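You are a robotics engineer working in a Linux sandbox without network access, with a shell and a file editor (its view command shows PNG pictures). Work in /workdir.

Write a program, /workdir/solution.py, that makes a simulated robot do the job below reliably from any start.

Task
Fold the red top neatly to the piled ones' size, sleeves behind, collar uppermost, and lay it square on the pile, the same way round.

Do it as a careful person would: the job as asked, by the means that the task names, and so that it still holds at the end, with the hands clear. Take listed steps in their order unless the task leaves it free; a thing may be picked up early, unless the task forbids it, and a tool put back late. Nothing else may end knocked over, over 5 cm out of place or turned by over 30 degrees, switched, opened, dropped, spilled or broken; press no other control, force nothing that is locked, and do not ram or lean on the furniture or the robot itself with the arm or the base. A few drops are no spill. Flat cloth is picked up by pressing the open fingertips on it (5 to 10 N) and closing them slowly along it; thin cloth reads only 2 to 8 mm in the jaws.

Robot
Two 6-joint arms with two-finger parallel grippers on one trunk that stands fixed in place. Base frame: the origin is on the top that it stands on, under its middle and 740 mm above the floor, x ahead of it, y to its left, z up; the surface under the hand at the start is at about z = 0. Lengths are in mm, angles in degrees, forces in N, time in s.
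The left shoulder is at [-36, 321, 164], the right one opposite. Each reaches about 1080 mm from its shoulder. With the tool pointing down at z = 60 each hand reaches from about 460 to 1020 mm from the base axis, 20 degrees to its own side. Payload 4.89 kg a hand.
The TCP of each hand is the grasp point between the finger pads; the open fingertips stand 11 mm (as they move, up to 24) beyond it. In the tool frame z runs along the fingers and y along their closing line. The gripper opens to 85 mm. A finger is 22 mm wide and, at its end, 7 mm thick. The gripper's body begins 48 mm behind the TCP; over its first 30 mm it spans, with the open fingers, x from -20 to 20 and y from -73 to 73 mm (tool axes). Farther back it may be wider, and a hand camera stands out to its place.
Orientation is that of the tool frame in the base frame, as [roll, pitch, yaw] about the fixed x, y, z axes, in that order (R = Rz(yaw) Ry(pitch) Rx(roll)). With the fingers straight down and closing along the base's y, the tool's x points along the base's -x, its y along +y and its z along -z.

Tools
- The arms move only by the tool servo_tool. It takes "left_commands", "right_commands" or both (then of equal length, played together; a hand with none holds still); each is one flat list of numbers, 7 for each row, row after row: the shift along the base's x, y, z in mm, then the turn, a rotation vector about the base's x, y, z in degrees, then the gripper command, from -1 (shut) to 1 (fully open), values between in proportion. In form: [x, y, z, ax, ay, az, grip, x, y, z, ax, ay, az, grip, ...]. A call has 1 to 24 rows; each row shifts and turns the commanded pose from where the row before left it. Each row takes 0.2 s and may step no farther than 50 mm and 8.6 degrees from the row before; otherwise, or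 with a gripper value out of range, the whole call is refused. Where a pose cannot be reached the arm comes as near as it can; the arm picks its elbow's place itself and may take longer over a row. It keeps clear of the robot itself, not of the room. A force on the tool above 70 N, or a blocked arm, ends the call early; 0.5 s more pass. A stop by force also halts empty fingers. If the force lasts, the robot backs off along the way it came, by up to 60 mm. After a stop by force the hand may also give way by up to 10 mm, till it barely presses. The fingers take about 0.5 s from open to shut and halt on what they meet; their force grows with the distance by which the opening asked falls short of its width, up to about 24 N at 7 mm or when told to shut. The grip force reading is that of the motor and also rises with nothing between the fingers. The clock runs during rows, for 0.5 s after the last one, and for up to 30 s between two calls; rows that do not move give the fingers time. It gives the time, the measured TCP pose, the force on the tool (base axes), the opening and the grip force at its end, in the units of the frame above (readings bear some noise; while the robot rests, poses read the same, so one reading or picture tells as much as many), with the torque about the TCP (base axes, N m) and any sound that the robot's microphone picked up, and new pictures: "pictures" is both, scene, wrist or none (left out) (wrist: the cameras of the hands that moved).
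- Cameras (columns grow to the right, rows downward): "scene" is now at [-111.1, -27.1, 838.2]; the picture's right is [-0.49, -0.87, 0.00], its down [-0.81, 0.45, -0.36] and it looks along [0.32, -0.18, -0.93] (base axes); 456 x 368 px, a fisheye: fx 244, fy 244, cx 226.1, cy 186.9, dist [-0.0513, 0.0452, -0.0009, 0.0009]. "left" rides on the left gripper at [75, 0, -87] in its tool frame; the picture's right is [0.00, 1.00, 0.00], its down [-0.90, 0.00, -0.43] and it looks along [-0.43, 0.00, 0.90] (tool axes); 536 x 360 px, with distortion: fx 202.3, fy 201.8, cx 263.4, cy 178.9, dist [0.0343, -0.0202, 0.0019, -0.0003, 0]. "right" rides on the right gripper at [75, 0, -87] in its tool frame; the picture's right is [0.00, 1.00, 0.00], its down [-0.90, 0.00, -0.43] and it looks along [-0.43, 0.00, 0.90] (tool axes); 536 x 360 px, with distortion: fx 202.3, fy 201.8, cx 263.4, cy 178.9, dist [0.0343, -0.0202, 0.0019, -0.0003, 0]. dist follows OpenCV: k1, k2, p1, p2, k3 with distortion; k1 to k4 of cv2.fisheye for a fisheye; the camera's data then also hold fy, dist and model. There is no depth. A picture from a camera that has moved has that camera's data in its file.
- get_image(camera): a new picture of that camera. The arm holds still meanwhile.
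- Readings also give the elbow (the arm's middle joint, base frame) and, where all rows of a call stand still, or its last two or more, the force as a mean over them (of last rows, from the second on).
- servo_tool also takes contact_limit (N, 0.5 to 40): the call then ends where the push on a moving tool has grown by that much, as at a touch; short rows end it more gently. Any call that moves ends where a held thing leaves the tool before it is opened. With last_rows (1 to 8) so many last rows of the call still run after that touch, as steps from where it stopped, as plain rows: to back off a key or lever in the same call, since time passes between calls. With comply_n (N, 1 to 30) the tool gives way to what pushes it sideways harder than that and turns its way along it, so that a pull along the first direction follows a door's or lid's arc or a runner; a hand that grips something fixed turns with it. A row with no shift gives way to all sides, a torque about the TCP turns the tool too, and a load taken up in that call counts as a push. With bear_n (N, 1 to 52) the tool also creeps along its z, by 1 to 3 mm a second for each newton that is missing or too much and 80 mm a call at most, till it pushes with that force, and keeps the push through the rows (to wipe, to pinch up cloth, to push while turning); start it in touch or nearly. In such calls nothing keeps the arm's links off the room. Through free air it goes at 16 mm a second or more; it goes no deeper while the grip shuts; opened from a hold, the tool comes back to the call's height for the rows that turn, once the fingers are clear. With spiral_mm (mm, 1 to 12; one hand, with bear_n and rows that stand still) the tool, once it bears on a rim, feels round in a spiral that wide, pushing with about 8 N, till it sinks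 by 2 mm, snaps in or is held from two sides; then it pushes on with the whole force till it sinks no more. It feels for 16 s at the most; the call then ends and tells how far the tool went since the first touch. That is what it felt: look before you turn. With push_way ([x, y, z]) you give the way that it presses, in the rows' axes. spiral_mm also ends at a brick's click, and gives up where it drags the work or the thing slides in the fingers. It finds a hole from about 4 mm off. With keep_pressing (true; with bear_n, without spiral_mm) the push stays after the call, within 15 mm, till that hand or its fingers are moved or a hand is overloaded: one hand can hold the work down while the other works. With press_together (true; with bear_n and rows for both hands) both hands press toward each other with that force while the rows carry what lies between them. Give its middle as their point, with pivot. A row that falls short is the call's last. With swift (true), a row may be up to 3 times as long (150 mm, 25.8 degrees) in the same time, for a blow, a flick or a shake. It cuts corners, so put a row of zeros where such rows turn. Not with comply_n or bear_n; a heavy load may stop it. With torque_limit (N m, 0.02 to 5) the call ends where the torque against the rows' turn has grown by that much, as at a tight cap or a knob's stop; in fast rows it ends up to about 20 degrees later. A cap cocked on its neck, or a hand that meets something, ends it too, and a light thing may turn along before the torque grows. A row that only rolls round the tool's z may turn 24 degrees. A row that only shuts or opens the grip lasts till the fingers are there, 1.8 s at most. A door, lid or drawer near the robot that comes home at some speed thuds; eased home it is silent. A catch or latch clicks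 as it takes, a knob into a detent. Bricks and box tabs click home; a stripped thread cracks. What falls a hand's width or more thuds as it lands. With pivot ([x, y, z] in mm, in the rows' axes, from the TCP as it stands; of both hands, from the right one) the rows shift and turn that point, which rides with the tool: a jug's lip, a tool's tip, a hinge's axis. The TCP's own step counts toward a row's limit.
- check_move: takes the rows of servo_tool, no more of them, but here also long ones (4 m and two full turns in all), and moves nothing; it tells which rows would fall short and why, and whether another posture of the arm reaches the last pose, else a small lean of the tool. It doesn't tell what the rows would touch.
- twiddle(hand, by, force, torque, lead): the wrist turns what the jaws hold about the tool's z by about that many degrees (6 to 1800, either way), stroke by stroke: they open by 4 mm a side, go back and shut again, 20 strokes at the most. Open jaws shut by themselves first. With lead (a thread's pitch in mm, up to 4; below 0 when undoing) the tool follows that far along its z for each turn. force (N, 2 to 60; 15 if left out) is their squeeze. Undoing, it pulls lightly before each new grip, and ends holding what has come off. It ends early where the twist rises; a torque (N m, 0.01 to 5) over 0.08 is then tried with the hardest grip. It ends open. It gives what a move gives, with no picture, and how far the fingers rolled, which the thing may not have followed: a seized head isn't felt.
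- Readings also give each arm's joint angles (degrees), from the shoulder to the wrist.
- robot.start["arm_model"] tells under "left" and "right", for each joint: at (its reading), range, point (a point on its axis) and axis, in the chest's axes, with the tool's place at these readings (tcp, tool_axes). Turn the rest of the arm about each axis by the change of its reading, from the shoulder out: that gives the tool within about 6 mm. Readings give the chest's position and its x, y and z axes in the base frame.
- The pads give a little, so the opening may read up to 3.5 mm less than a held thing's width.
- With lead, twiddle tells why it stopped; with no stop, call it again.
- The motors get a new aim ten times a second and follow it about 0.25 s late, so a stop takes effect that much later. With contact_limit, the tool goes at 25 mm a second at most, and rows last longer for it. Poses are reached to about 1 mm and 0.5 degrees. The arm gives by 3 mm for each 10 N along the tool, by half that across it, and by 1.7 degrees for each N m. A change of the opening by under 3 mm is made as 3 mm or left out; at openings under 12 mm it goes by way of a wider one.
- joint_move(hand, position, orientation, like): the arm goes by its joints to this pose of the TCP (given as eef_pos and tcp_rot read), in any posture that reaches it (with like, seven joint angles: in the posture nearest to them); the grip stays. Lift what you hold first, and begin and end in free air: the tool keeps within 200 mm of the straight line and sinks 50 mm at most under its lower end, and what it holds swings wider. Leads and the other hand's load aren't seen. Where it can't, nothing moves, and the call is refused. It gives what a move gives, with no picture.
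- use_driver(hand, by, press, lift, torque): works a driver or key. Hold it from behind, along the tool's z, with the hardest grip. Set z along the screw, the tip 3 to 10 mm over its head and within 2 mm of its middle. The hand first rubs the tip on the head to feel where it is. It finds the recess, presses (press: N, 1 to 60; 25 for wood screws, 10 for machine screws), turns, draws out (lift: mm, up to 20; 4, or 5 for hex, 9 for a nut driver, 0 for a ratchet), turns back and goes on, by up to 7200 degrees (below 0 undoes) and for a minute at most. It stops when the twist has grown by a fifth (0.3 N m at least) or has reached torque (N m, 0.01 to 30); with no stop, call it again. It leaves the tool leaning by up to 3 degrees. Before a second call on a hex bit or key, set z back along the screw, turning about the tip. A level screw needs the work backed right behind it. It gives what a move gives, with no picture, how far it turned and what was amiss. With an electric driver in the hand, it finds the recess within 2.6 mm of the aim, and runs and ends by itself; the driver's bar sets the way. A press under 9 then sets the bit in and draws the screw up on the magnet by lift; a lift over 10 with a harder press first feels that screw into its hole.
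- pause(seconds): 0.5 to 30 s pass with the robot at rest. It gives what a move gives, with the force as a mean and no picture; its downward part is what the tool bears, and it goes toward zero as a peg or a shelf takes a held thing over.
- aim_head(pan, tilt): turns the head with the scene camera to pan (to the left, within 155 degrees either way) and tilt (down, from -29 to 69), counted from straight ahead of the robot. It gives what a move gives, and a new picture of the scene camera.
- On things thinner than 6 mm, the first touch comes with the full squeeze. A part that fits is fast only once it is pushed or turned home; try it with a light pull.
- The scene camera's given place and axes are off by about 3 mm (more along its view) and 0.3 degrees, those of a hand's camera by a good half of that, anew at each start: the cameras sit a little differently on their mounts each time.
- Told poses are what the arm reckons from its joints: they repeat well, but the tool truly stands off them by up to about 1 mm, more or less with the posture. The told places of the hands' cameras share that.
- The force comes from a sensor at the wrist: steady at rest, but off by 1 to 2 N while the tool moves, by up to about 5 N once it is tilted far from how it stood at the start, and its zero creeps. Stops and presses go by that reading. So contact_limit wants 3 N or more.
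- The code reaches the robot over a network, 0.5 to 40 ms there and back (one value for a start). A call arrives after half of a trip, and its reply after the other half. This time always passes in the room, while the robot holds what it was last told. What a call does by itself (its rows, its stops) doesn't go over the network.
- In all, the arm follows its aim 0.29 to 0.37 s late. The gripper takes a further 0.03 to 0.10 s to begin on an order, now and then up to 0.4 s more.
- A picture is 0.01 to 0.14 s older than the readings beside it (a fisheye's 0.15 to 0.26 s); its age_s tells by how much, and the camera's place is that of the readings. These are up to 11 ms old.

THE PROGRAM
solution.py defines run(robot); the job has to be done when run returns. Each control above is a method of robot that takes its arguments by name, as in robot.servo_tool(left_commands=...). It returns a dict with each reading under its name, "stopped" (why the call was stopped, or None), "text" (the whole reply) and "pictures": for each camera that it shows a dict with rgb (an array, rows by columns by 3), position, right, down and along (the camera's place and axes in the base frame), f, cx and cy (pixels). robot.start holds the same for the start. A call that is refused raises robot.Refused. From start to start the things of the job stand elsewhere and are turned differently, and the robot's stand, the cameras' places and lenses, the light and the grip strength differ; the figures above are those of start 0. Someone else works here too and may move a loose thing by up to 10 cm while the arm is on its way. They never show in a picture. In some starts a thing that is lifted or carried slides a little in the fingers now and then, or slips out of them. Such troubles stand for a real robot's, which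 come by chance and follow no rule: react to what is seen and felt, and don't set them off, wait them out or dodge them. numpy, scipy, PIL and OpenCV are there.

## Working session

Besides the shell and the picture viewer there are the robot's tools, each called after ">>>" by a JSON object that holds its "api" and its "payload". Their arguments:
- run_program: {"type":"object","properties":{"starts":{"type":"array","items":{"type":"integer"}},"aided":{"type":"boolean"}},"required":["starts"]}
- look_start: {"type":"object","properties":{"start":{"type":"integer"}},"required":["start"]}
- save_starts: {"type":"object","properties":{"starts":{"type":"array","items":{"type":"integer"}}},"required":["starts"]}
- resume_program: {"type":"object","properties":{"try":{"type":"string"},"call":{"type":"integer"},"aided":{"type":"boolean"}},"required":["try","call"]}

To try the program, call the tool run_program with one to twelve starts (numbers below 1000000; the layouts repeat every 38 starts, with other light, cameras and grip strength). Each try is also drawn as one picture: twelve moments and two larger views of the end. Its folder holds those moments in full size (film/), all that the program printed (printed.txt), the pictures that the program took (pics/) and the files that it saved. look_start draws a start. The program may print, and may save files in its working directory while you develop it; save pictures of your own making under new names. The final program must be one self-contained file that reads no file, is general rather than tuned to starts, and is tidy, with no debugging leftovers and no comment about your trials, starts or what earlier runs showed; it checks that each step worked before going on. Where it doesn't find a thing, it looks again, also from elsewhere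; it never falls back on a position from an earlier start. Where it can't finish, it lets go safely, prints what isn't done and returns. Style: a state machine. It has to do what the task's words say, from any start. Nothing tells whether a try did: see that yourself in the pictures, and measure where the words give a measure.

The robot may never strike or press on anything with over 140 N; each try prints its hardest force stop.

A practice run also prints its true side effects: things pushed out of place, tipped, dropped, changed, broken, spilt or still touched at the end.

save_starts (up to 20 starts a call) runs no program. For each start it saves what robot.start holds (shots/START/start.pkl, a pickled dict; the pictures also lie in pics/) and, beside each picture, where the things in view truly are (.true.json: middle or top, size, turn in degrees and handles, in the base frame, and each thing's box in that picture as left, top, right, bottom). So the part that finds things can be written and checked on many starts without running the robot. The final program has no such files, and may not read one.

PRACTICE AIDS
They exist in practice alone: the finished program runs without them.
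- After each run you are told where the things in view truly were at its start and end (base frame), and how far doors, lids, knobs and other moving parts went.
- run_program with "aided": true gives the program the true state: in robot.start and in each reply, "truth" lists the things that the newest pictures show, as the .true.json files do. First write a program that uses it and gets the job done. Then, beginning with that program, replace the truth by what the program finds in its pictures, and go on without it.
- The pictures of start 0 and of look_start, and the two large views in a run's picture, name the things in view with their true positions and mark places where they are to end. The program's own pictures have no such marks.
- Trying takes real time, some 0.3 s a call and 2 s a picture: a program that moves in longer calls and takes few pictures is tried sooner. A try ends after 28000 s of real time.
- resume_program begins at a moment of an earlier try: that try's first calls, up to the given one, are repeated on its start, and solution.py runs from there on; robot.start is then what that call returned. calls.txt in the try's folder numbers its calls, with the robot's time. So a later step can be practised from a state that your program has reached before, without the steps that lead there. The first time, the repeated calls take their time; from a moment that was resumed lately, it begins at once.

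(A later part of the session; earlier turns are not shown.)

```bash
cd /workdir; cat src/b_arms.py
```

```text
# ---------------------------------------------------------------- moving the hands

OPEN, FAST = 85.0, 120.0
TRAVEL_HEIGHT, HOVER = 115.0, 26.0
HOLDS = 0.6  # a wider opening of shut fingers means that they hold cloth


def way_of(tcp, turn, width):
    """The waypoint that stands for a tool pose."""
    back = -turn[:, 2]
    lean = np.degrees(np.arccos(np.clip(back[2], -1, 1))) * toward(heading(back))
    upright = tool_turn(0, lean)[0].T @ turn
    return Way(tcp - tcp_for(np.zeros(3), turn, width), -heading(upright[:, 0]), lean, width)


def blend(ways, times, time):
    """The tool pose and opening at a moment of a planned path."""
    point, yaw, lean, width = (np.array([np.interp(time, times, column) for column in np.atleast_2d(values.T)])
                               for values in (np.array([getattr(way, name) for way in ways], float)
                                              for name in ('point', 'yaw', 'lean', 'width')))
    return (*Way(point, yaw[0], lean, width[0]).pose(), width[0])


def step_between(one, two):
    return np.r_[two[0] - one[0], Rotation.from_matrix(two[1] @ one[1].T).as_rotvec(degrees=True)]


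def rows_needed(step, speed):
    return max(length(step[:3]) / speed, length(step[3:]) / (8.4 * max(1, speed / 48)))


def sample(paths):
    """Rows of servo_tool along the planned paths of one or both hands."""
    lead = next(iter(paths.values()))
    poses = {hand: [way.pose() for way in ways] for hand, ways in paths.items()}
    times = np.cumsum([0] + [max(rows_needed(step_between(*p[i - 1:i + 1]), lead[i].speed) + 1e-6
                                 for p in poses.values()) for i in range(1, len(lead))])
    stops = [0] + [i for i in range(1, len(lead)) if lead[i].rows or i == len(lead) - 1]
    rows = {hand: [] for hand in paths}
    for start, end in zip(stops, stops[1:]):
        for count in itertools.count(max(lead[end].rows, int(np.ceil(times[end] - times[start] - 0.15)), 1)):
            part = {}
            for hand, ways in paths.items():
                marks = [blend(ways, times, t) for t in np.linspace(times[start], times[end], count + 1)]
                part[hand] = [np.r_[step_between(a, b), b[2] / 42.5 - 1] for a, b in zip(marks, marks[1:])]
            if all(rows_needed(row[:6], 146) <= 1 for new in part.values() for row in new):
                break
        for hand in paths:
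            rows[hand] += part[hand]
    return rows


class Arms:
    """Plans and plays moves, and keeps the commanded poses and the newest readings."""

    def __init__(self, robot, room):
        self.robot, self.room = robot, room
        self.reading, self.pictures = robot.start, {}
        self.here, self.holding = {}, set()
        for hand in HANDS:
            self.settle(hand, min(self.opening(hand), OPEN))

    def opening(self, hand):
        return self.reading[hand + '_width']

    def tension(self, way):
        """The pull between the hands, the left one lying that way from the right."""
        return np.subtract(self.reading['right_wrist_force'], self.reading['left_wrist_force'])[:2] @ way / 2

    def measured(self, hand):
        return (np.array(self.reading[hand + '_eef_pos'], float),
                Rotation.from_euler('xyz', self.reading[hand + '_tcp_rot'], degrees=True).as_matrix())

    def settle(self, hand, width):
        """Go on from where the hand really is."""
        way = way_of(*self.measured(hand), width)
        self.here[hand] = replace(way, yaw=wrap(way.yaw, self.here.get(hand, way).yaw))

    def links(self, hand):
        tcp, turn = self.here[hand].pose()
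        return posture(hand, tcp[None], turn[None])[2]

    def plan_on(self, tracks):
        """Plan from where the hands are."""
        idle = [self.links(hand) for hand in HANDS if hand not in tracks]
        return plan_tracks(self.room, refine({hand: [self.here[hand], *ways] for hand, ways in tracks.items()}), *idle)

    def play(self, paths, pictures=None):
        """Move through waypoints with fixed leans. Tells why the move was stopped, if it was."""
        self.holding -= {hand for hand, ways in paths.items() if ways[-1].width}
        rows = sample({hand: [self.here[hand], *ways] for hand, ways in paths.items()})
        count = len(next(iter(rows.values())))
        for first in range(0, count, 24):
            call = {hand + '_commands': np.ravel(part[first:first + 24]).tolist() for hand, part in rows.items()}
            if any(rows_needed(row[:6], 48) > 1.01 for part in rows.values() for row in part[first:first + 24]):
                call['swift'] = True
            if pictures and first + 24 >= count:
                call['pictures'] = pictures
            try:
                self.reading = self.robot.servo_tool(**call)
            except self.robot.Refused as refusal:
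                for hand in paths:
                    self.settle(hand, self.here[hand].width)
                return str(refusal)
            self.pictures = self.reading.get('pictures') or {}
            if self.reading['stopped']:
                break
        stopped = self.reading['stopped']
        for hand, ways in paths.items():
            self.here[hand] = replace(ways[-1], rows=1, liked=None, slide=(0, 0))
            astray = length(self.measured(hand)[0] - ways[-1].pose()[0])
            if self.reading['stopped'] or astray > 15:
                note('ASTRAY', hand, round(astray), ways[-1].point, ways[-1].lean)  #D
                self.settle(hand, ways[-1].width)
                stopped = stopped or 'the arm fell short'
        if any(self.opening(hand) < HOLDS for hand in self.holding):
            self.holding = {hand for hand in self.holding if self.opening(hand) >= HOLDS}
            raise Slip('the cloth slipped out of the fingers')
        return stopped

    def run(self, paths, pictures=None):
        stopped = self.play(paths, pictures)
        if stopped:
            raise Setback(f'a move was stopped: {stopped}')

    def follow(self, plan, pictures=None):
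        explain(self, plan)  #D
        if plan.gap < -14:
            raise NoRoom('there is no room for a move')
        self.run({hand: ways[1:] for hand, ways in plan.ways.items()}, pictures)

    def carry(self, tracks, pictures=None):
        self.follow(self.plan_on(tracks), pictures)

    def routes(self, hand, goal, detour):
        """Ways to a goal through free air: up, across and down, turning either way round."""
        start = self.here[hand]
        rise, arrive = (way.raised(max(TRAVEL_HEIGHT - way.point[2], 0), lean=ANY, width=goal.width,
                                   speed=FAST, rows=0, liked=None) for way in (start, goal))
        arrive = arrive if arrive.point[2] > goal.point[2] else replace(arrive, lean=goal.lean)
        near = wrap(goal.yaw, start.yaw)
        for yaw in (near, near - np.copysign(360, near - start.yaw)):
            middle = (rise.point + arrive.point) / 2 if detour is None else detour * [1, SIDE[hand], 1]
            yield [replace(rise, width=start.width),
                   Way(middle, (start.yaw + yaw) / 2, ANY, goal.width, FAST, 0),
                   replace(arrive, yaw=yaw), replace(goal, yaw=yaw, speed=FAST if goal.point[2] > 80 else 50, rows=1)]

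    def route(self, goals):
        best = None
        for detour in (None, np.array([480.0, 260.0, 330.0])):
            tracks = {}
            for hand, goal in goals.items():
                options = []
                for ways in self.routes(hand, goal, detour):
                    plan = plan_tracks(self.room, refine({hand: [self.here[hand], *ways]}))
                    options.append((plan.cost, ways))
                    if plan.gap > 0:
                        break
                tracks[hand] = min(options, key=lambda option: option[0])[1]
            plan = self.plan_on(tracks)
            best = plan if best is None or plan.cost < best.cost else best
            if best.sound:
                break
        return best

    def travel_alone(self, hand, goal, pictures=None):
        """The robot keeps clear of itself, so a tight route is worth a try if it spares the room."""
        plan = self.route({hand: goal})
        explain(self, plan)  #D
        if plan.room_gap < -14 or plan.gap < -60 or self.play({hand: plan.ways[hand][1:]}, pictures):
            raise NoRoom(f'the {hand} hand finds no way')

    def travel(self, goals, pictures=None):
        """Bring empty hands to their goals, one after the other if they would meet."""
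        order = list(goals)
        if len(goals) > 1:
            plan = self.route(goals)
            if plan.gap > 4 and not self.play({hand: ways[1:] for hand, ways in plan.ways.items()}, pictures):
                return
            order.sort(key=lambda hand: self.route({hand: goals[hand]}).cost)
            with contextlib.suppress(NoRoom):
                self.travel_alone(order[0], goals[order[0]])
                del order[0]
        for hand in reversed(order):
            self.travel_alone(hand, goals[hand], pictures)

    def rest(self, hand):
        return Way(np.array([450.0, 470.0 * SIDE[hand], 330.0]), 0.0, (0.0, 0.0), self.here[hand].width)

    def resting_links(self, hand):
        tcp, turn = self.rest(hand).pose()
        return posture(hand, tcp[None], turn[None])[2]

    def park(self, hands=HANDS, pictures=None):
        goals = {hand: self.rest(hand) for hand in hands if length(self.here[hand].point - self.rest(hand).point) > 10}
        if goals:
            self.travel(goals, pictures)
        else:
            self.pictures = {}

    def retreat(self, hand):
        """Bring an empty hand to rest; by its joints if it is boxed in."""
        try:
            self.park([hand])
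        except NoRoom:
            tcp, turn = self.rest(hand).pose()
            with contextlib.suppress(self.robot.Refused):
                self.reading, self.pictures = self.robot.joint_move(
                    hand=hand, position=tcp.tolist(),
                    orientation=Rotation.from_matrix(turn).as_euler('xyz', degrees=True).tolist(),
                    like=np.insert(posture(hand, tcp[None], turn[None])[0][:, 0], 2, 0).tolist()), {}
            self.settle(hand, self.here[hand].width)

    def view(self, hand, point, distance, yaw):
        """A pose from which the hand's camera has a point in the middle of its free view."""
        goals = [Way(point + at((77 - distance / 6) * toward(way), 0), way, FREE, OPEN, standoff=distance - 100)
                 for way in (yaw, yaw + 180)]
        plan = min((plan_tracks(self.room, {hand: [goal]}, self.links(OTHER[hand])) for goal in goals),
                   key=lambda plan: plan.cost)
        return way_of(*plan.ways[hand][0].pose(), OPEN)

    def pinch(self, approaches):
        """Come down on the cloth with open fingertips and shut them; an approach is a planned pose above a grip and the grip."""
        grips = {hand: grip for hand, (_, grip) in approaches.items()}
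        idle = {hand: self.rest(hand) for hand in HANDS if hand not in grips and hand not in self.holding}
        self.travel({**idle, **{hand: above for hand, (above, _) in approaches.items()}})
        sliding = any(np.any(way.slide) for way in grips.values())
        stages = ((0, 1), (0, 1), (0.5, 1), (1, 0.5), (1, 0)) if sliding else ((0, 1), (0, 1), (0, 1), (0, 0))
        paths = {}
        for hand, way in grips.items():
            self.here[hand] = replace(self.here[hand], yaw=way.yaw)
            paths[hand] = [Way(way.point + moved * at(way.slide, 0), way.yaw, way.lean, share * way.width)
                           for moved, share in stages]
        self.run(paths)
        if min(self.opening(hand) for hand in grips) < HOLDS:
            self.release(grips)
            raise Miss('a pinch caught no cloth')
        self.holding |= set(grips)

    def pinch_for(self, options, flips=(0, 180)):
        """Pinch at the start of the best of several sets of tracks, given with an extra cost; gives its plan."""
        rated = []
        for tracks, extra in options:
            idle = [self.links(hand) if hand in self.holding else self.resting_links(hand)
                    for hand in HANDS if hand not in tracks]
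            tracks = {hand: [ways[0].raised(TRAVEL_HEIGHT, lean=FREE), ways[0].raised(HOVER), *ways]
                      for hand, ways in tracks.items()}
            plan = plan_tracks(self.room, refine(tracks), *idle, flips=flips)
            rated.append((plan.cost + extra, plan))
            if plan.gap > 4 and not idle:
                break
        note('   plans', [('+'.join(p.ways), round(c), round(p.gap)) for c, p in rated])  #D
        for _, plan in sorted((option for option in rated if option[1].gap > -14), key=lambda option: option[0])[:3]:
            with contextlib.suppress(NoRoom):
                self.pinch(plan.part(1, 3).ways)
                return plan.part(2, None)
        explain(self, min(rated, key=lambda option: option[0])[1])  #D
        raise NoRoom('the cloth lies out of reach')

    def pinch_any(self, options, flips=(0, 180, 25, -25)):
        """Pinch at the best of (hand, grip, extra cost); tells which hand did."""
        hand, = self.pinch_for((({hand: [grip]}, extra) for hand, grip, extra in options), flips).ways
        return hand

    def release(self, hands, width=30.0, steps=((0, 30), (0, 80)), way=(0, 0)):
        """Open a little and draw the fingers out by steps of so far along `way` and so far up."""
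        tracks = {}
        for hand in hands:
            opened = replace(self.here[hand], width=width, speed=48, liked=np.array(self.here[hand].lean))
            tracks[hand] = [opened.raised(0.5), opened.raised(0.5)] + [
                replace(opened, point=opened.point + at(far * np.array(way), high), lean=ANY, rows=0, speed=25 + high / 2)
                for far, high in steps]
            tracks[hand][-1].liked = None
        if self.play({hand: ways[1:] for hand, ways in self.plan_on(tracks).ways.items()}):
            for hand in hands:
                self.retreat(hand)

    def look(self, camera):
        if camera not in self.pictures:
            self.pictures = {**self.pictures, **self.robot.get_image(camera=camera)['pictures']}
        return self.pictures[camera]

    def aim_head(self, pan, tilt):
        self.pictures = self.robot.aim_head(pan=pan, tilt=tilt)['pictures']
```

```bash
cd /workdir; cat src/c_see.py
```

```text
# ---------------------------------------------------------------- seeing

PILE_HEIGHT = 50.0
FINGER_ROW = 0.56  # below this share of a hand camera's picture the fingers are in the way


def project(camera, points):
    """Pixel columns and rows of points; far off the picture for those out of view."""
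    ray = np.asarray(points, float) - camera['position']
    x, y, z = (ray @ np.asarray(camera[axis]) for axis in ('right', 'down', 'along'))
    k = camera['dist']
    if camera['model'] == 'fisheye':
        radius = np.hypot(x, y) + 1e-9
        angle = np.arctan2(radius, z)
        scale = angle * np.polyval([*k[3::-1], 1], angle ** 2) / radius
        u, v, visible = x * scale, y * scale, angle < 1.3
    else:
        x, y = x / np.maximum(z, 1), y / np.maximum(z, 1)
        r2 = np.minimum(x * x + y * y, 9)
        scale = np.polyval([k[4], k[1], k[0], 1], r2)
        u = x * scale + 2 * k[2] * x * y + k[3] * (r2 + 2 * x * x)
        v = y * scale + k[2] * (r2 + 2 * y * y) + 2 * k[3] * x * y
        visible = (z > 1) & (r2 < 3.3)
    return (np.where(visible, camera['cx'] + camera['f'] * u, -1e3).astype(np.float32),
            np.where(visible, camera['cy'] + camera['fy'] * v, -1e3).astype(np.float32))


def open_view(arms, name):
    """The pixels of a camera that the robot does not hide."""
    camera = arms.look(name)
    clear = np.ones(camera['rgb'].shape[:2], np.uint8)
    if name != 'scene':
        clear[int(FINGER_ROW * len(clear)):] = 0
    links = [(part, ends[..., 0]) for hand in HANDS if hand != name for part, ends in arms.links(hand).items()]
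    for part, ends in links + [(part, np.array(ends)) for part, ends in TRUNK.items()]:
        points = np.linspace(*ends, 14)
        for u, v, distance in zip(*project(camera, points), length(points - camera['position'])):
            if u > -900 and distance > 200:
                cv2.circle(clear, (int(u), int(v)), int(0.9 * RADIUS[part] * camera['f'] / distance), 0, -1)
    return clear


def tints(rgb):
    """Redness and blueness as log ratios to green, and the log of green."""
    red, green, blue = np.log(np.moveaxis(np.maximum(rgb, 0).astype(np.float32), -1, 0) + 4)
    return np.stack([red - green, blue - green, green], -1)


def table_tint(arms, name, clear):
    """The tints of the bare table in a camera's newest picture."""
    camera = arms.look(name)
    xy = np.mgrid[-100:900:12, -500:500:12].reshape(2, -1).T
    xy = xy[arms.room.on_table(xy) > 20] if arms.room.edges else xy[length(xy - [150, 0]) < 260]
    u, v = (np.round(c).astype(int) for c in project(camera, np.c_[xy, np.zeros(len(xy))]))
    inside = (u >= 0) & (v >= 0) & (u < clear.shape[1]) & (v < clear.shape[0])
    u, v = u[inside], v[inside]
    samples = tints(camera['rgb'][v, u][clear[v, u] > 0])
    grey = samples[(abs(samples[:, 0] + 0.06) < 0.2) & (abs(samples[:, 1]) < 0.17)]
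    return np.median(grey, 0) if len(grey) > 10 else np.array([-0.06, 0.0, 4.6])


class Sheet:
    """A camera's newest picture as seen from straight above, on a grid in a frame.

    Rows run along the frame and columns across it; tints are relative to the table."""

    def __init__(self, arms, name, frame, along, across, step, height=0.0):
        self.frame, self.step = frame, step
        self.along, self.across = np.arange(*along, step), np.arange(*across, step)
        self.xy = frame.place(self.along[:, None], self.across)
        camera, clear = arms.look(name), open_view(arms, name)
        pixels = project(camera, np.dstack([self.xy, np.full(self.xy.shape[:2], height)]))
        self.seen = cv2.remap(clear, *pixels, cv2.INTER_NEAREST) > 0
        self.rgb = cv2.remap(camera['rgb'].astype(np.float32), *pixels, cv2.INTER_CUBIC)
        self.tint = tints(self.rgb) - table_tint(arms, name, clear)
        self.on_table = arms.room.on_table(self.xy) > 0 if arms.room.edges else self.seen
        self.in_front = (self.xy[..., 0] > -60) & (abs(self.xy[..., 1]) < 520)

    def filled_from(self, other):
        """Take what this view does not show from another view on the same grid."""
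        self.tint = np.where(self.seen[..., None], self.tint, other.tint)
        self.rgb = np.where(self.seen[..., None], self.rgb, other.rgb)
        self.seen = self.seen | other.seen
        return self

    def smooth(self, sigma):
        return np.moveaxis(cv2.GaussianBlur(self.tint, (0, 0), max(sigma / self.step, 0.5)), -1, 0)

    def red(self):
        redness, blueness, _ = self.smooth(1.2)
        return self.largest((redness > 0.42) & (blueness > -0.22) & self.seen & self.on_table & self.in_front, 5)

    def blue(self):
        redness, blueness, _ = self.smooth(1.5)
        return self.largest((blueness > 0.16) & (redness < -0.05) & (redness > -0.6) & self.seen & self.on_table, 9)

    def disc(self, diameter):
        size = 2 * int(diameter / self.step / 2) + 1
        return cv2.getStructuringElement(cv2.MORPH_ELLIPSE, (size, size))

    def broad(self, mask, width):
        """The parts of a region that are at least so wide."""
        return cv2.morphologyEx(mask.astype(np.uint8), cv2.MORPH_OPEN, self.disc(width)) > 0

    def largest(self, mask, speck):
        mask = cv2.morphologyEx(mask.astype(np.uint8), cv2.MORPH_CLOSE, self.disc(speck))
        labels, count = ndimage.label(self.broad(mask, speck))
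        if not count:
            return labels > 0
        return ndimage.binary_fill_holes(labels == np.bincount(labels.flat)[1:].argmax() + 1)

    def read(self, image, xy):
        """The values of an image on this grid at places on the table."""
        cells = (self.frame.local(xy) - [self.along[0], self.across[0]]) / self.step
        return ndimage.map_coordinates(image.astype(np.float32), np.moveaxis(cells, -1, 0), order=1)

    def area(self, mask):
        return mask.sum() * self.step ** 2

    def outline(self, mask):
        """The border of a region as points one step apart, anticlockwise seen from above."""
        contour = max(cv2.findContours(mask.astype(np.uint8), cv2.RETR_EXTERNAL, cv2.CHAIN_APPROX_NONE)[0], key=len)
        points = ndimage.gaussian_filter1d(self.xy[contour[:, 0, 1], contour[:, 0, 0]], 1.0, axis=0, mode='wrap')
        points = np.r_[points, points[:1]]
        run = np.r_[0, np.cumsum(length(np.diff(points, axis=0)))]
        return np.column_stack([np.interp(np.arange(0, run[-1], self.step), run, c) for c in points.T])


BASE = Frame(np.zeros(2), 0.0)


def overview(arms, height=0.0):
    return Sheet(arms, 'scene', BASE, (-400, 1000), (-900, 700), 4, height)


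def find_edges(sheet):
    """The table's edges, from its wooden rim and from the bright window that stands behind one of them."""
    redness, blueness, brightness = sheet.smooth(2)
    wood = (redness > 0.14) & (redness < 0.7) & (blueness < -0.13) & sheet.seen
    window = sheet.broad((brightness > 0.3) & (abs(redness + 0.05) < 0.16) & sheet.seen, 70)
    bare = (abs(redness) < 0.13) & (abs(blueness) < 0.11) & sheet.seen & ~window
    sill = abs(ndimage.distance_transform_edt(~window) * sheet.step - 12) < 5
    rows, columns = np.nonzero(wood & ~sheet.broad(wood, 38) | sill & sheet.seen)
    nearest = np.where(sill[rows, columns], 300, 10)  # what is bright and nearer than that is an arm

    def shifted(image, shift):
        i, j = np.round(shift / sheet.step).astype(int)
        return image[np.clip(rows + i, 0, image.shape[0] - 1), np.clip(columns + j, 0, image.shape[1] - 1)]

    def rim(angle):
        normal = toward(angle)
        offsets = sheet.xy[rows, columns] @ normal
        votes = shifted(bare, -32 * normal) & shifted(bare, -64 * normal) & (offsets > nearest)
        counts = ndimage.uniform_filter1d(np.bincount((offsets[votes] / 4).astype(int), minlength=4) * 3.0, 3)
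        return counts.max(), 4 * counts.argmax() + 2, votes & (abs(offsets - 4 * counts.argmax()) < 14)

    first = max(np.arange(0, 360, 0.5), key=lambda angle: rim(angle)[0])
    edges, light = [], []
    for angle in first + np.arange(0, 360, 90):
        count, offset, votes = rim(angle)
        if count > 110:
            edges.append(Edge(toward(angle), offset - 4.0))
            light.append(shifted(window, 70 * toward(angle))[votes].mean())
            note('edge', round(wrap(angle)), offset, round(count), round(100 * light[-1]))  #D
    if edges and max(light) > 0.65:
        edges[int(np.argmax(light))].walled = True
    return edges


def find_spindle(sheet):
    """Where the spindle of the brush stand rises from its teal plate; None without a stand."""
    redness, blueness, _ = sheet.smooth(3)
    plate = sheet.largest((redness < -0.45) & (abs(blueness) < 0.2) & sheet.seen & sheet.on_table, 12)
    if sheet.area(plate) > 3000:
        return np.array(cv2.minAreaRect(sheet.xy[plate].astype(np.float32))[0])
    return None


def pan_limit(hand, spindle):
    """How far a shoulder may swing inward before it meets the spindle."""
    if spindle is not None:
        away = spindle * [1, SIDE[hand]] - ARM_BASE[:2]
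        if length(away) < SHOULDER_SWEEP and away[0] < 0:
            return heading(-away[::-1]) - 17.5
    return FREE_PAN


def fit_rectangle(sheet, mask, near):
    """A frame square to a region's sides and headed within 45 degrees of `near`, the region's length and width
    over all, and how far any part of it sticks out beyond the run of its side."""
    border = sheet.outline(mask)
    rough = cv2.minAreaRect(border.astype(np.float32))
    frame = Frame(np.array(rough[0]), wrap(rough[2], near, 90))
    for _ in range(3):
        local = frame.local(border)
        low, high, beyond, slopes = local.min(0), local.max(0), [0.0], []
        local, half = local - (low + high) / 2, (high - low) / 2
        for axis, sign in itertools.product((0, 1), (-1, 1)):
            on = (sign * local[:, axis] > 0.4 * half[axis]) & (abs(local[:, 1 - axis]) < 0.7 * half[1 - axis])
            if on.sum() > 4:
                beyond.append(half[axis] - np.median(sign * local[on, axis]))
                slopes.append(np.polyfit(local[on, 1 - axis], local[on, axis], 1)[0] * (2 * axis - 1))
        frame = frame.moved(*(low + high) / 2, np.degrees(np.median(slopes or [0])))
    note('   measured', 2 * half, np.array(beyond[1:]), 'fill', 25 * sheet.area(mask) / np.prod(half))  #D
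    return frame, 2 * half + sheet.step, max(beyond)


def lightness(sheet):
    return cv2.GaussianBlur(np.log(np.maximum(sheet.rgb, 0).sum(-1) + 10), (0, 0), 1.25 / sheet.step)


def collar_seam(sheet, frame):
    """How clearly a thin dark arc, like the seam of a piled top's collar, lies ahead of the frame's origin."""
    light = lightness(sheet)
    along, across, radius = (grid.reshape(-1, 1)
                             for grid in np.meshgrid(np.arange(18, 44, 1.5), np.arange(-12, 13, 3), (46, 52, 58)))
    angle = np.linspace(-36, 36, 25) / radius
    below, on, above = (
        sheet.read(light, frame.place(along + radius - (radius - off) * np.cos(angle), across + (radius - off) * np.sin(angle)))
        for off in (-4.5, 0, 4.5))
    return np.clip(np.minimum(above, below) - on, -0.04, 0.04).mean(1).max()


def find_pile(sheet, near):
    """The top of the pile, headed toward its collar, and how much clearer that is than any other side."""
    mask = sheet.blue()
    if not 24000 < sheet.area(mask) < 52000:
        return None, 0.0
    frame, size, _ = fit_rectangle(sheet, mask, near)
    seams = [collar_seam(sheet, frame.moved(turn=90 * quarter)) for quarter in range(4)]
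    quarter = int(np.argmax(seams))
    pile = Pile(frame.moved(turn=90 * quarter), size[quarter % 2], size[1 - quarter % 2], PILE_HEIGHT)
    return pile, seams[quarter] - sorted(seams)[-2]


def find_tip(sheet, mask, away):
    """Where to pinch the end of the cloth that lies farthest from `away`, its heading, and the end."""
    points = sheet.xy[mask]
    end = points[length(points - away).argmax()]
    near, farther = (points[length(points - end) < reach].mean(0) for reach in (48, 110))
    return near, heading(farther - near), end


def find_hanging_body(camera, middle, sideways):
    """The body that hangs between the hands: its offset from their middle, its width and its depth."""
    across, drop = np.arange(-300, 301, 3.0), np.arange(75, 400, 3.0)
    points = middle + across[:, None] * sideways - drop[:, None, None] * [0, 0, 1]
    tint = cv2.GaussianBlur(tints(cv2.remap(camera['rgb'], *project(camera, points), cv2.INTER_LINEAR)), (0, 0), 1)
    central = abs(across) < 40
    redness, _, brightness = np.moveaxis(tint - np.median(tint[:20, central], (0, 1)), -1, 0)
    cloth = (abs(redness) < 0.3) & (abs(brightness) < 0.42) & (tint[..., 0] > 0.3)
    cloth = cv2.morphologyEx(cloth.astype(np.uint8), cv2.MORPH_CLOSE, np.ones((7, 1), np.uint8))
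    depths = drop[0] + 3 * np.cumprod(cloth, 0).sum(0)
    depth = np.median(depths[central])
    body = across[abs(depths - depth) < 35]
    return (np.median(body), 3.0 * len(body), depth) if len(body) else (0.0, 0.0, depth)


def find_corners(sheet, mask, leg=36.0):
    """The outward corners of a region's border, with its directions before and after each."""
    border = sheet.outline(mask)
    count = int(leg / sheet.step)
    before, after = border - np.roll(border, count, 0), np.roll(border, -count, 0) - border
    turn = wrap(np.degrees(np.arctan2(after[:, 1], after[:, 0]) - np.arctan2(before[:, 1], before[:, 0])))
    peaks = np.flatnonzero((turn == ndimage.maximum_filter1d(turn, count, mode='wrap')) & (turn > 32))
    return border, peaks, turn


def find_hem(sheet, mask):
    """The hem as a frame in its middle that heads into the cloth, its width, and how ill it fits."""
    border, peaks, turn = find_corners(sheet, mask)
    best = None
    for i, j in itertools.permutations(peaks, 2):
        width = length(border[j] - border[i])
        run = (j - i) % len(border)
        if not 0.68 * HEM_WIDTH < width < 1.1 * HEM_WIDTH or run * sheet.step > 1.35 * width:
            continue
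        frame = Frame((border[i] + border[j]) / 2, heading(border[j] - border[i]) + 90)
        edge = frame.local(np.roll(border, -i, 0)[:run])
        misfit = (((width - HEM_WIDTH) / 18) ** 2 + np.mean(edge[:, 0] ** 2) / 150
                  + ((turn[i] - 82) / 28) ** 2 + ((turn[j] - 82) / 28) ** 2)
        if best is None or misfit < best[2]:
            best = frame, width, misfit
    return best


def border_run(sheet, mask, frame, across, reach):
    """How far the region runs on along the frame from its origin, at places across it."""
    along = np.arange(0, reach, 1.0)
    inside = sheet.read(mask, frame.place(along[:, None], across)) > 0.5
    return np.cumprod(inside, 0).sum(0).astype(float)


def side_edges(sheet, mask, frame, along):
    """How far the region reaches to the left and to the right, at places along the frame."""
    return np.array([border_run(sheet, mask, frame.moved(turn=90 * side), -side * along, 220) for side in (1, -1)])


def end_edge(sheet, mask, frame, start, across, way=1):
    """Where the region ends, going from `start` forward (1) or back (-1) along the frame."""
    return start + way * border_run(sheet, mask, frame.moved(start, turn=90 - 90 * way), way * np.asarray(across), 220)


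def find_neck(sheet, mask, frame):
    """The middle of the collar's upper edge near the frame's origin, from its tips; None if neither shows."""
    across, tips = np.arange(-125, 126, 1.0), []
    top = ndimage.gaussian_filter1d(end_edge(sheet, mask, frame, -70, across), 1.0)
    for side in (1, -1):
        places = side * np.arange(-5, 96, 1.0)
        inner, tip, outer = (np.interp(places + side * off, across, top) for off in (-25, 0, 9))
        sharp = (np.minimum(tip - outer, 16) + 0.36 * np.minimum(tip - inner, 10)) * (tip - outer < 40) * (tip < 45)
        tips.append((sharp.max(), places[sharp.argmax()] - side * COLLAR_WIDTH / 2))
    note('   tips', *[x for tip in tips for x in tip])  #D
    (faint, other), (sharp, middle) = sorted(tips)
    if sharp < 6.5:
        return None
    middle = (middle + other) / 2 if faint > 7 and abs(middle - other) < 20 else middle
    return frame.place(np.median(top[abs(across - middle) < 13]), middle)


def shows_front(sheet, mask, neck):
    """Whether a collar shows its front: a deep curved seam, the band above it and the dark opening above
    that; or, where the front covers the opening, a deep neckline."""
    left, middle, right = end_edge(sheet, mask, neck, -50, np.add.outer([48, 0, -48], np.arange(-8, 9)).ravel()).reshape(3, -1)
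    note('   depth', (left.max() + right.max()) / 2 - np.median(middle))  #D
    if (left.max() + right.max()) / 2 - np.median(middle) > 20:
        return True
    light = np.where(mask, lightness(sheet), np.nan)
    along, across = (grid.reshape(-1, 1) for grid in np.meshgrid(np.arange(-56, -28, 1.5), np.arange(-8, 9, 2.0)))

    def evidence(side, slope, curve):
        way = np.radians(slope + curve * np.arange(0, 45, 3.0))
        below, on, above, band, opening = (
            sheet.read(light, neck.place(along + np.cumsum(3 * np.sin(way)) + off * np.cos(way),
                                         across + side * (np.cumsum(3 * np.cos(way)) - off * np.sin(way))))
            for off in (-4, 0, 4, 11, 21))
        seam, step = np.clip([(np.minimum(above, below) - on) / 0.03, (band - opening) / 0.15], -1, 1)
        return np.mean(np.nan_to_num(seam, nan=-0.3) + np.nan_to_num(step, nan=0.3), 1)

    halves = [np.max([evidence(side, slope, curve) for slope in (-10, 0, 12, 25, 40) for curve in (0.3, 0.8, 1.3)], 0)
              for side in (1, -1)]
    note('   face', 100 * np.mean(halves, 0).max())  #D
    return np.mean(halves, 0).max() > 0.9
```

```bash
cd /workdir; sed -n 1,420p src/d_job.py
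```

```text
# ---------------------------------------------------------------- the job

HEM_GRIP, HEM_PULL = 21.0, 9.0   # from a hem corner to the middle of the pinch; how far each hand then pulls it taut
HEM_CREASE, ARMPIT_CREASE, SHOULDER_CREASE = 86.0, 82.0, 90.0  # from the middle of the body to where a side is folded
SHOULDER_GRIP, FOLD_GRIP = 65.0, 62.0  # from the middle of the body to the hands
SHOULDER_BITE, FOLD_BITE = 28.0, 39.0  # how far from its edge the cloth is pinched
SIZE_LIMIT, STICK_OUT_LIMIT = 25.0, 15.0
TRIES, PINCHES = 8, 3


def natural_side(frame):
    """+1 if the left hand works best on the frame's left, else -1."""
    return 1 if toward(frame.heading + 90) @ toward(80) > 0 else -1


def hem_hand(frame):
    """The hand that works best at the near end of the frame while the other works at the far end."""
    return LEFT if frame.axes[0] @ toward(80) < 0 else RIGHT


def patch(along, across, room, weight=1.0):
    """Needs of free space for a rectangle."""
    return [(a, c, room, weight) for a in np.linspace(*along, 6) for c in np.linspace(*across, 4)]


def abreast(frame, along, half, height=0.0, **details):
    """Both hands side by side, closing along the frame; the left one at `half` across it."""
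    return {hand: Way(at(frame.place(along, SIDE[hand] * half), height), frame.heading + 90, **details)
            for hand in HANDS}


def edge_grip(xy, inward, width):
    """A pinch whose inner fingertip stays at `xy` while the outer one scoops up the cloth's edge."""
    slide = width / 2 * toward(inward)
    return Way(at(xy - slide, 0.5), inward + 90, LEVEL, width, slide=slide)


def end_grips(sheet, mask, frame, start, half, bite):
    """Pinches side by side at the end of the cloth that lies ahead of `start`, and how far along they shut."""
    across = np.array([SIDE[hand] * half for hand in HANDS])
    alongs = np.min([end_edge(sheet, mask, frame, start, across + off) for off in (-7, 0, 7)], 0) - bite
    return {hand: edge_grip(frame.place(along, off), frame.heading + 180, bite + 22)
            for hand, along, off in zip(HANDS, alongs, across)}, alongs


def paired(start, moves):
    """Tracks that carry cloth between both hands, which turn with the line that joins them.

    `start` and `moves` are poses of both hands; the line never turns through the way in which the arms would cross."""
    def line(pose):
        span = pose[LEFT].point - pose[RIGHT].point
        return np.r_[(pose[LEFT].point + pose[RIGHT].point) / 2, length(span) / 2, wrap(heading(span), 80)]

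    tracks = {hand: [start[hand]] for hand in HANDS}
    for before, after in zip([start, *moves], moves):
        parts = 1 + int(abs(line(after)[4] - line(before)[4]) / 25)
        for part in range(1, parts + 1):
            *middle, half, angle = line(before) + (line(after) - line(before)) * part / parts
            for hand in HANDS:
                way = after[hand] if part == parts else Way(None, 0, speed=after[hand].speed, rows=0)
                tracks[hand].append(replace(way, point=middle + at(SIDE[hand] * half * toward(angle), 0),
                                            yaw=start[hand].yaw + angle - line(start)[4]))
    return tracks


def sweep(frame, half, steps, floor=0.0):
    """Poses of both hands, passed without a stop, from (along, height, speed)."""
    return [abreast(frame, along, half, floor + height, speed=speed, rows=0) for along, height, speed in steps]


def last_fold(far, end):
    """The arc of the shoulders from where they are held to where they are laid down."""
    return [(far + share * (end - far), height, slant, 35)
            for share, height, slant in ((0.27, 130, 90), (0.58, 135, 130), (0.86, 80, 165), (1, 28, 180))]


class Job:
    """The state machine: each state does one step, checks it and names the next."""

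    def __init__(self, robot):
        self.room = Room()
        self.arms = Arms(robot, self.room)
        self.places, self.chosen = None, {}
        self.spindle = None
        self.side = 1           # of the lane, for the left hand
        self.holder = RIGHT     # the hand that took hold last
        self.hang = 0.0         # the length of cloth between the hands, or below them
        self.lead = 0.0         # how much farther up the top the left hand holds than their middle
        self.lap = 0.0          # how far from the hem the pinched shoulders are to be laid down
        self.passes = self.misses = self.setbacks = 0
        self.open_sides = []    # of the body, still to be folded in
        self.laid = self.body = self.package = None

    # ---- where the steps are done

    def place(self, name, *arguments, **options):
        if name not in self.chosen:
            self.chosen[name], cost = self.places.choose(*arguments, **options)
            note('place', name, self.chosen[name].origin, self.chosen[name].heading, round(cost))  #D
        return self.chosen[name]

    def trail_place(self):
        """Where the holding hand trails the cloth's free end onto the table, in sight and in reach of the other."""
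        holder = self.holder
        return self.place(
            'trail ' + holder, patch((-50, 140), (-50, 50), 45) + patch((140, 300), (-50, 50), 20, 0.2),
            90 * SIDE[holder] + np.arange(-37.5, 31, 7.5),
            lambda frame: [{OTHER[holder]: Way(at(frame.place(along), height), frame.heading, LEVEL, 60)}
                           for along, height in ((0, 0), (0, 60), (150, 0))]
            + [{holder: Way(at(frame.place(along), height), frame.heading, ANY)}
               for along, height in ((-150, 780), (380, 350), (380, 530))],
            lambda xy, angle: (length(xy - [180, -110 * SIDE[holder]]) / 70) ** 2, tries=4)

    def hem_place(self):
        """Where the hem is set down from the cuffs; the frame heads toward the hands."""
        return self.place(
            'hem', patch((-15, 130), (-145, 145), 55, 0.5) + patch((130, 240), (-240, 240), 10, 0.15),
            np.r_[150:211:10.0, -30:31:10.0],
            lambda frame: [abreast(frame, 10, 120 * natural_side(frame), lean=LEVEL, width=45),
                           abreast(frame, -60, 445 * natural_side(frame), 400),
                           abreast(frame, 120, 445 * natural_side(frame), 170),
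                           abreast(frame, 210, 175 * natural_side(frame), 65)],
            lambda xy, angle: 6.0 * (toward(angle)[0] > 0))

    def lane(self):
        """Where the top is laid flat; the frame runs from the hem to the collar."""
        if 'lane' not in self.chosen:
            self.chosen['lane'] = self.choose_lane(self.side)[0]
        return self.chosen['lane']

    def choose_lane(self, side):
        def poses(frame):
            low = hem_hand(frame)
            return [abreast(frame, 0, 125 * side, 12), abreast(frame, 20, 125 * side, 100),
                    abreast(frame, 580, 120 * side, 540), abreast(frame, 105, SHOULDER_GRIP * side, 30),
                    abreast(frame, 290, FOLD_GRIP * side, lean=LEVEL, width=60),
                    abreast(frame, BODY_LENGTH - 15, SHOULDER_GRIP * side, lean=LEVEL, width=40),
                    *({low: edge_grip(frame.place(22, 126 * edge), frame.heading - 90 * edge, 36).raised(height),
                       OTHER[low]: Way(at(frame.place(480, 130 * edge), height), frame.heading, LEVEL, 64)}
                      for edge in (1, -1) for height in (0, 60))]

        lane, cost = self.places.choose(
            patch((0, 120), (-142, 142), 25) + patch((120, BODY_LENGTH), (-165, 165), 12, 0.7)
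            + patch((BODY_LENGTH, 490), (-165, 165), 22, 0.5) + patch((320, 460), (-225, 225), 0, 0.5),
            [angle for angle in np.arange(-180, 180, 7.5) if side * toward(angle + 90) @ toward(80) > 0.25],
            poses, tries=10)
        note('place lane', side, lane.origin, lane.heading, round(cost))  #D
        return lane, cost

    # ---- looking

    def close_view(self, frame, along, across, distance, step=2.0, height=3.0, hand=RIGHT):
        """A sheet of a part of the table from a free hand's camera, filled in from the head's."""
        arms = self.arms
        hand = OTHER[hand] if hand in arms.holding else hand
        wide = across[1] - across[0] > along[1] - along[0]
        goals = {hand: arms.view(hand, at(frame.place(np.mean(along), np.mean(across)), height), distance,
                                 frame.heading + (0 if wide else 90))}
        arms.travel(goals if arms.holding else {**goals, OTHER[hand]: arms.rest(OTHER[hand])}, 'both')
        along, across = (np.add(span, [-70 * step, 70 * step]) for span in (along, across))
        return Sheet(arms, hand, frame, along, across, step, height).filled_from(
            Sheet(arms, 'scene', frame, along, across, step, height))

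    def look_at_pile(self):
        """Find the pile anew, and which way its collar points."""
        arms, room = self.arms, self.room
        sheet = overview(arms, 42)
        if sheet.area(sheet.blue()) < 9000:
            raise Setback('the pile is not to be seen')
        frame = fit_rectangle(sheet, sheet.blue(), 0)[0]
        for distance, turn in ((270, 0), (220, 90)):
            sheet = self.close_view(frame.moved(turn=turn), (-100, 100), (-101, 101), distance, 1.0, 42)
            pile, clearness = find_pile(sheet, frame.heading)
            note('pile', pile, 1000 * clearness)  #D
            snap('pile', sheet)  #D
            if clearness > 0.012:
                room.pile = pile
                return
        raise Setback('the collar of the pile is not to be seen')

    def watch_pile(self):
        """If the head sees the pile stand out of its place, follow it and choose the places of work anew."""
        pile, sheet = self.room.pile, overview(self.arms, 42)
        seen = pile.frame.local(sheet.xy[sheet.blue() & (pile.distance(sheet.xy) < 120)])
        if len(seen) > 150:
            (low, high), half = np.percentile(seen, (1, 99), axis=0), np.array([pile.length, pile.width]) / 2
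            shift = np.maximum(high - half, 0) + np.minimum(low + half, 0)
            note('   pile shift', shift)  #D
            if length(shift) > 22:
                pile.frame = pile.frame.moved(*shift)
                note('PILE MOVED', pile)  #D
                self.places, self.chosen = Places(self.room), {}

    def flat_view(self, frame, along, half, distance):
        """A part of the top that lies in the lane."""
        sheet = self.close_view(frame, along, (-half, half), distance)
        snap('flat', sheet)  #D
        return sheet, sheet.red()

    def crease(self, side):
        """How far from the middle a side is creased, at the armpit and at the shoulder."""
        along, across = (210, 370), sorted((side * 50, side * 150))
        sheet = Sheet(self.arms, 'scene', self.body, along, across, 2, 8)
        if sheet.seen.mean() < 0.97:
            sheet = self.close_view(self.body, along, across, 270, 1.5, 8)
        edges = 56 + side_edges(sheet, sheet.red(), self.body.moved(across=56 * side), np.arange(220, 361, 10.0))[int(side < 0)]
        snap('crease', sheet if sheet.step < 2 else Sheet(self.arms, 'scene', self.body, (0, 450), (-250, 250), 2, 8))  #D
        note('   edges', sheet.step, edges)  #D
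        return np.array([np.median(edges[:5]), np.median(edges[-5:])])

    # ---- states: getting ready

    def survey(self):
        """Find the table's edges and what stands in the way of the shoulders."""
        arms, room = self.arms, self.room
        arms.park()
        for pan in (-12, 15, -40):
            arms.aim_head(pan, 69)
            room.edges = find_edges(overview(arms))
            if len(room.edges) >= 2:
                break
        else:
            raise Setback('the edges of the table are not to be seen')
        self.look_for_spindle()
        return self.clear_shoulder if room.pan_limit[LEFT] < 70 else self.choose_places

    def look_for_spindle(self):
        self.spindle = find_spindle(overview(self.arms, 15))
        self.room.pan_limit = {hand: pan_limit(hand, self.spindle) for hand in HANDS}
        note('spindle', self.spindle, self.room.pan_limit)  #D

    def clear_shoulder(self):
        """The left shoulder would knock the brush stand: slide that a little farther off, by its spindle."""
        arms = self.arms
        away = self.spindle - ARM_BASE[:2]
        shift = at(away * ((SHOULDER_SWEEP + 21) / length(away) - 1), 0)
        grip = Way(at(self.spindle - 10 * toward(-10), 41), 170.0, 40 * toward(-10), 46.0, 25)
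        moved = replace(grip, point=grip.point + shift, width=0, speed=12)
        arms.travel({LEFT: Way(at(ARM_BASE[:2] + 450 * toward(50), 330), 0.0, (0.0, 0.0), OPEN),
                     RIGHT: grip.raised(125)})
        grip, moved = (replace(way, yaw=arms.here[RIGHT].yaw) for way in (grip, moved))
        arms.run({RIGHT: [grip, replace(grip, width=0)]}, 'both')
        if 4 < arms.opening(RIGHT) < 20:
            arms.run({RIGHT: [moved]})
        opened = replace(arms.here[RIGHT], width=34, speed=48)
        arms.run({RIGHT: [opened, opened.raised(125)]})
        arms.park(pictures='scene')
        self.look_for_spindle()
        return self.choose_places

    def choose_places(self):
        """Read the pile, and see which hand will have to hold which side of the top there."""
        self.look_at_pile()
        self.places, self.chosen = Places(self.room), {}
        pile, options = self.room.pile, []
        for side in (1, -1):
            cost = sum(plan_tracks(self.room, {hand: [way] for hand, way in pose.items()}, flips=(0, 180)).cost
                       for pose in sweep(pile.frame, -FOLD_GRIP * side, ((135, 145, 48), (-63, 16, 48)), pile.height))
            if not options or cost < options[0][0]:
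                lane, cramp = self.choose_lane(side)
                options.append((cost + cramp, side, lane))
            note('side cost', side, cost)  #D
        _, self.side, self.chosen['lane'] = min(options)
        note('side', self.side)  #D
        return self.take_heap

    # ---- states: shaking out

    def take_heap(self):
        """Pinch an outlying end of the heap."""
        arms, pile = self.arms, self.room.pile
        arms.park(pictures='scene')
        self.watch_pile()
        sheet = overview(arms, 12)
        mask = sheet.red()
        if sheet.area(mask) < 6000:
            raise Setback('the red top is not to be seen')
        border, peaks, _ = find_corners(sheet, mask)
        points = sheet.xy[mask]
        middle = points.mean(0)
        ends = sorted(border[peaks], key=lambda end: -length(end - middle))[:4] + [points[length(points - middle).argmin()]]
        options = []
        for end in ends:
            near = points[length(points - end) < 45].mean(0)
            grip = Way(at(near, 2 if pile.distance(near) > 0 else pile.height + 3), heading(near - end), LEVEL, 60)
            options += [(hand, grip, 8 * (SIDE[hand] != self.side) - length(end - middle) / 4) for hand in HANDS]
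        self.holder, self.passes = arms.pinch_any(options, (0, 180, 60, -60)), 0
        return self.hand_over

    def hand_over(self):
        """Let the cloth hang, trail its lowest end onto the table and pinch that with the other hand."""
        arms, holder, taker = self.arms, self.holder, OTHER[self.holder]
        place = self.trail_place()
        if taker in arms.holding:
            start = arms.here[holder]
            arms.carry({holder: [start.raised(max(220 - start.point[2], 1), lean=FREE, speed=80)]})
            self.bring_over_table(place.place(150), 0.5)
            arms.run({taker: [replace(arms.here[taker], width=60)]})
        arms.park([taker])
        height = 530 if self.passes else 350
        for _ in range(3):
            self.trail(place, height)
            sheet = Sheet(arms, 'scene', place, (-200, 480), (-190, 190), 3, 3)
            mask = sheet.red()
            grip, way, end = find_tip(sheet, mask, place.place(900)) if mask.any() else (None, None, place.place(210))
            snap('tip', sheet, grip is not None and [grip, end] or None)  #D
            note('tip', place.local(end), grip is not None and round(wrap(way - place.heading)), 'height', height)  #D
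            if -60 < place.local(end)[0] < 190:
                break
            height = np.clip(height + 40 - place.local(end)[0], 120, 720)
        else:
            raise Setback('the end of the cloth is not to be seen')
        self.hang = length(end - arms.here[holder].point[:2]) + height - 10
        note('hang', self.hang)  #D
        self.holder = arms.pinch_any([(taker, Way(at(grip, 1), way, LEVEL, 64), 0)])
        self.passes += 1
        if self.passes > 6:
            raise Setback('the cuffs were not found')
        return self.stretch if self.passes > 1 and self.hang > 700 else self.hand_over

    def trail(self, place, height):
        """Lift the cloth high, and come down on a slant so that its end trails on the table."""
        arms = self.arms
        start = arms.here[self.holder]
        arms.follow(min((arms.plan_on({self.holder: [
            start.raised(max(110 - start.point[2], 1), lean=ANY, speed=80, rows=0),
            Way(at((start.point[:2] + 2 * place.place(120)) / 3, max(450, start.point[2])), start.yaw + turn / 2, ANY,
                speed=90, rows=0),
            Way(at(place.place(-150), 780), start.yaw + turn, ANY, speed=90),
            Way(at(place.place(-150), 779), start.yaw + turn, ANY, rows=2),
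            Way(at(place.place(380), height), start.yaw + turn, ANY, speed=60),
            Way(at(place.place(380), height - 1), start.yaw + turn, ANY, rows=2)]}) for turn in (0, -80, 80)),
            key=lambda plan: plan.cost), 'scene')

    def bring_over_table(self, middle, share):
        """Draw the hands that hold cloth toward a place, so that nothing falls beside the table."""
        arms = self.arms
        tracks = {}
        for hand in arms.holding:
            way = arms.here[hand]
            offset = way.point[:2] - middle
            if length(offset) > 200:
                tracks[hand] = [replace(way, point=at(middle + offset * max(share, 180 / length(offset)), way.point[2]),
                                        lean=ANY, speed=90)]
        if tracks:
            with contextlib.suppress(NoRoom):
                arms.carry(tracks)

    def stretch(self):
        """Pull the cuffs apart so that the body hangs out, and set its hem down flat."""
        arms = self.arms
        self.laid = place = self.hem_place()
        side = natural_side(place)
        yaw = {hand: wrap(place.heading + 90, arms.here[hand].yaw, 180) for hand in HANDS}
        tension = functools.partial(arms.tension, side * place.axes[1])

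        def tracks(frame, moves):
            return {hand: [replace(abreast(frame, along, side * wide, height, speed=speed, rows=0)[hand], yaw=yaw[hand])
                           for along, wide, height, speed in moves] for hand in HANDS}

        half = np.clip(self.hang / 2 - 85, 290, 345)
        arms.carry({hand: [arms.here[hand].raised(max(200 - arms.here[hand].point[2], 1), lean=ANY, speed=70, rows=0), *ways]
                    for hand, ways in tracks(place, [(-40, half, 470, 80)]).items()})
        slack = tension()
        while half < 450 and tension() - slack < 2.2:
            half += 26 if tension() - slack < 0.9 else 13
            arms.carry(tracks(place, [(-40, half, 470, 30)]))
            note('   pull', 2 * half, tension() - slack)  #D
        offset, width, depth = find_hanging_body(arms.look('scene'), at(place.place(-40), 470), at(place.axes[1], 0))
        note('taut', 2 * half, 'slack', slack, 'body', offset, width, depth)  #D
        if half < 375 or not 225 < width < 350 or not 190 < depth < 350:
            return self.hand_over
        plans = []
        for short, centring in ((0, 1), (30, 1), (55, 0.6)):
            down = tracks(place.moved(across=-centring * offset), [
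                (-50, half, depth + 85, 60), (-30, half, depth + 25, 40), (60 - short / 3, half - 3, depth - 30, 35),
                (130 - short, half - 8, depth / 2 + 45, 35)])
            inward = tracks(place, [(180 - short / 2, 270, 130, 48), (210 - short / 2, 175, 65, 48)])
            plan = arms.plan_on({hand: down[hand] + inward[hand] for hand in HANDS})
            plans.append((plan.cost + short, plan))
            if plan.gap > 4:
                break
        arms.follow(min(plans, key=lambda option: option[0])[1])
        arms.release(HANDS, 55, ((0, 30), (0, 70)))
        return self.take_hem

    def take_hem(self):
        """Pinch the hem's corners, let the top hang from them, and lay it flat in the lane."""
        arms, place = self.arms, self.laid
        sheet = self.close_view(place, (-90, 150), (-200, 200), 400)
        hem, width, misfit = find_hem(sheet, sheet.red()) or (place, 0, np.inf)
        note('hem', hem.origin, round(hem.heading), round(width), misfit)  #D
        snap('hem', sheet, [hem.place(0, c * width / 2) for c in (-1, 1)])  #D
        if misfit > 14 or abs(wrap(hem.heading - place.heading)) > 45:
            raise Setback('the hem does not lie open')
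        self.watch_pile()
        lane = self.lane()
        half = width / 2 - HEM_GRIP
        grips = abreast(hem, 10, natural_side(place) * half, 0.5, lean=LEVEL, width=42)
        across = self.side * (half + HEM_PULL)
        lift = sweep(hem, natural_side(place) * (half + HEM_PULL), ((40, 200, 60), (150, 560, 80)))
        lay = sweep(lane, across, ((400, 350, 35), (300, 275, 35), (65, 32, 40), (26, 9, 25)))
        arms.follow(arms.pinch_for(
            (paired(grips, lift + [abreast(lane, far, across, 560, speed=70), abreast(lane, far - 5, across, 505, rows=3)]
                    + sweep(lane, across, (((far + 380) / 2, 415, 40),)) + lay), (620 - far) / 4)
            for far in (620, 560, 500)))
        arms.release(HANDS, 26, ((-34, 0), (-40, 30), (-20, 100)), lane.axes[0])
        return self.read_face

    def read_face(self):
        """See that the top lies flat, and whether its back is up."""
        lane = self.lane()
        sheet, mask = self.flat_view(lane, (0, 430), 190, 460)
        left, right = side_edges(sheet, mask, lane, np.arange(60, 211, 10.0))
        waist, chest = np.median((left - right).reshape(2, -1), 1) / 2
        axis = lane.moved(135, (waist + chest) / 2, np.clip(heading([80, chest - waist]), -4, 4))
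        hem = np.median(end_edge(sheet, mask, axis, 0, np.arange(-100, 101, 10.0), -1))
        top = np.median(end_edge(sheet, mask, axis, 165, np.arange(-40, 41, 5.0)))
```

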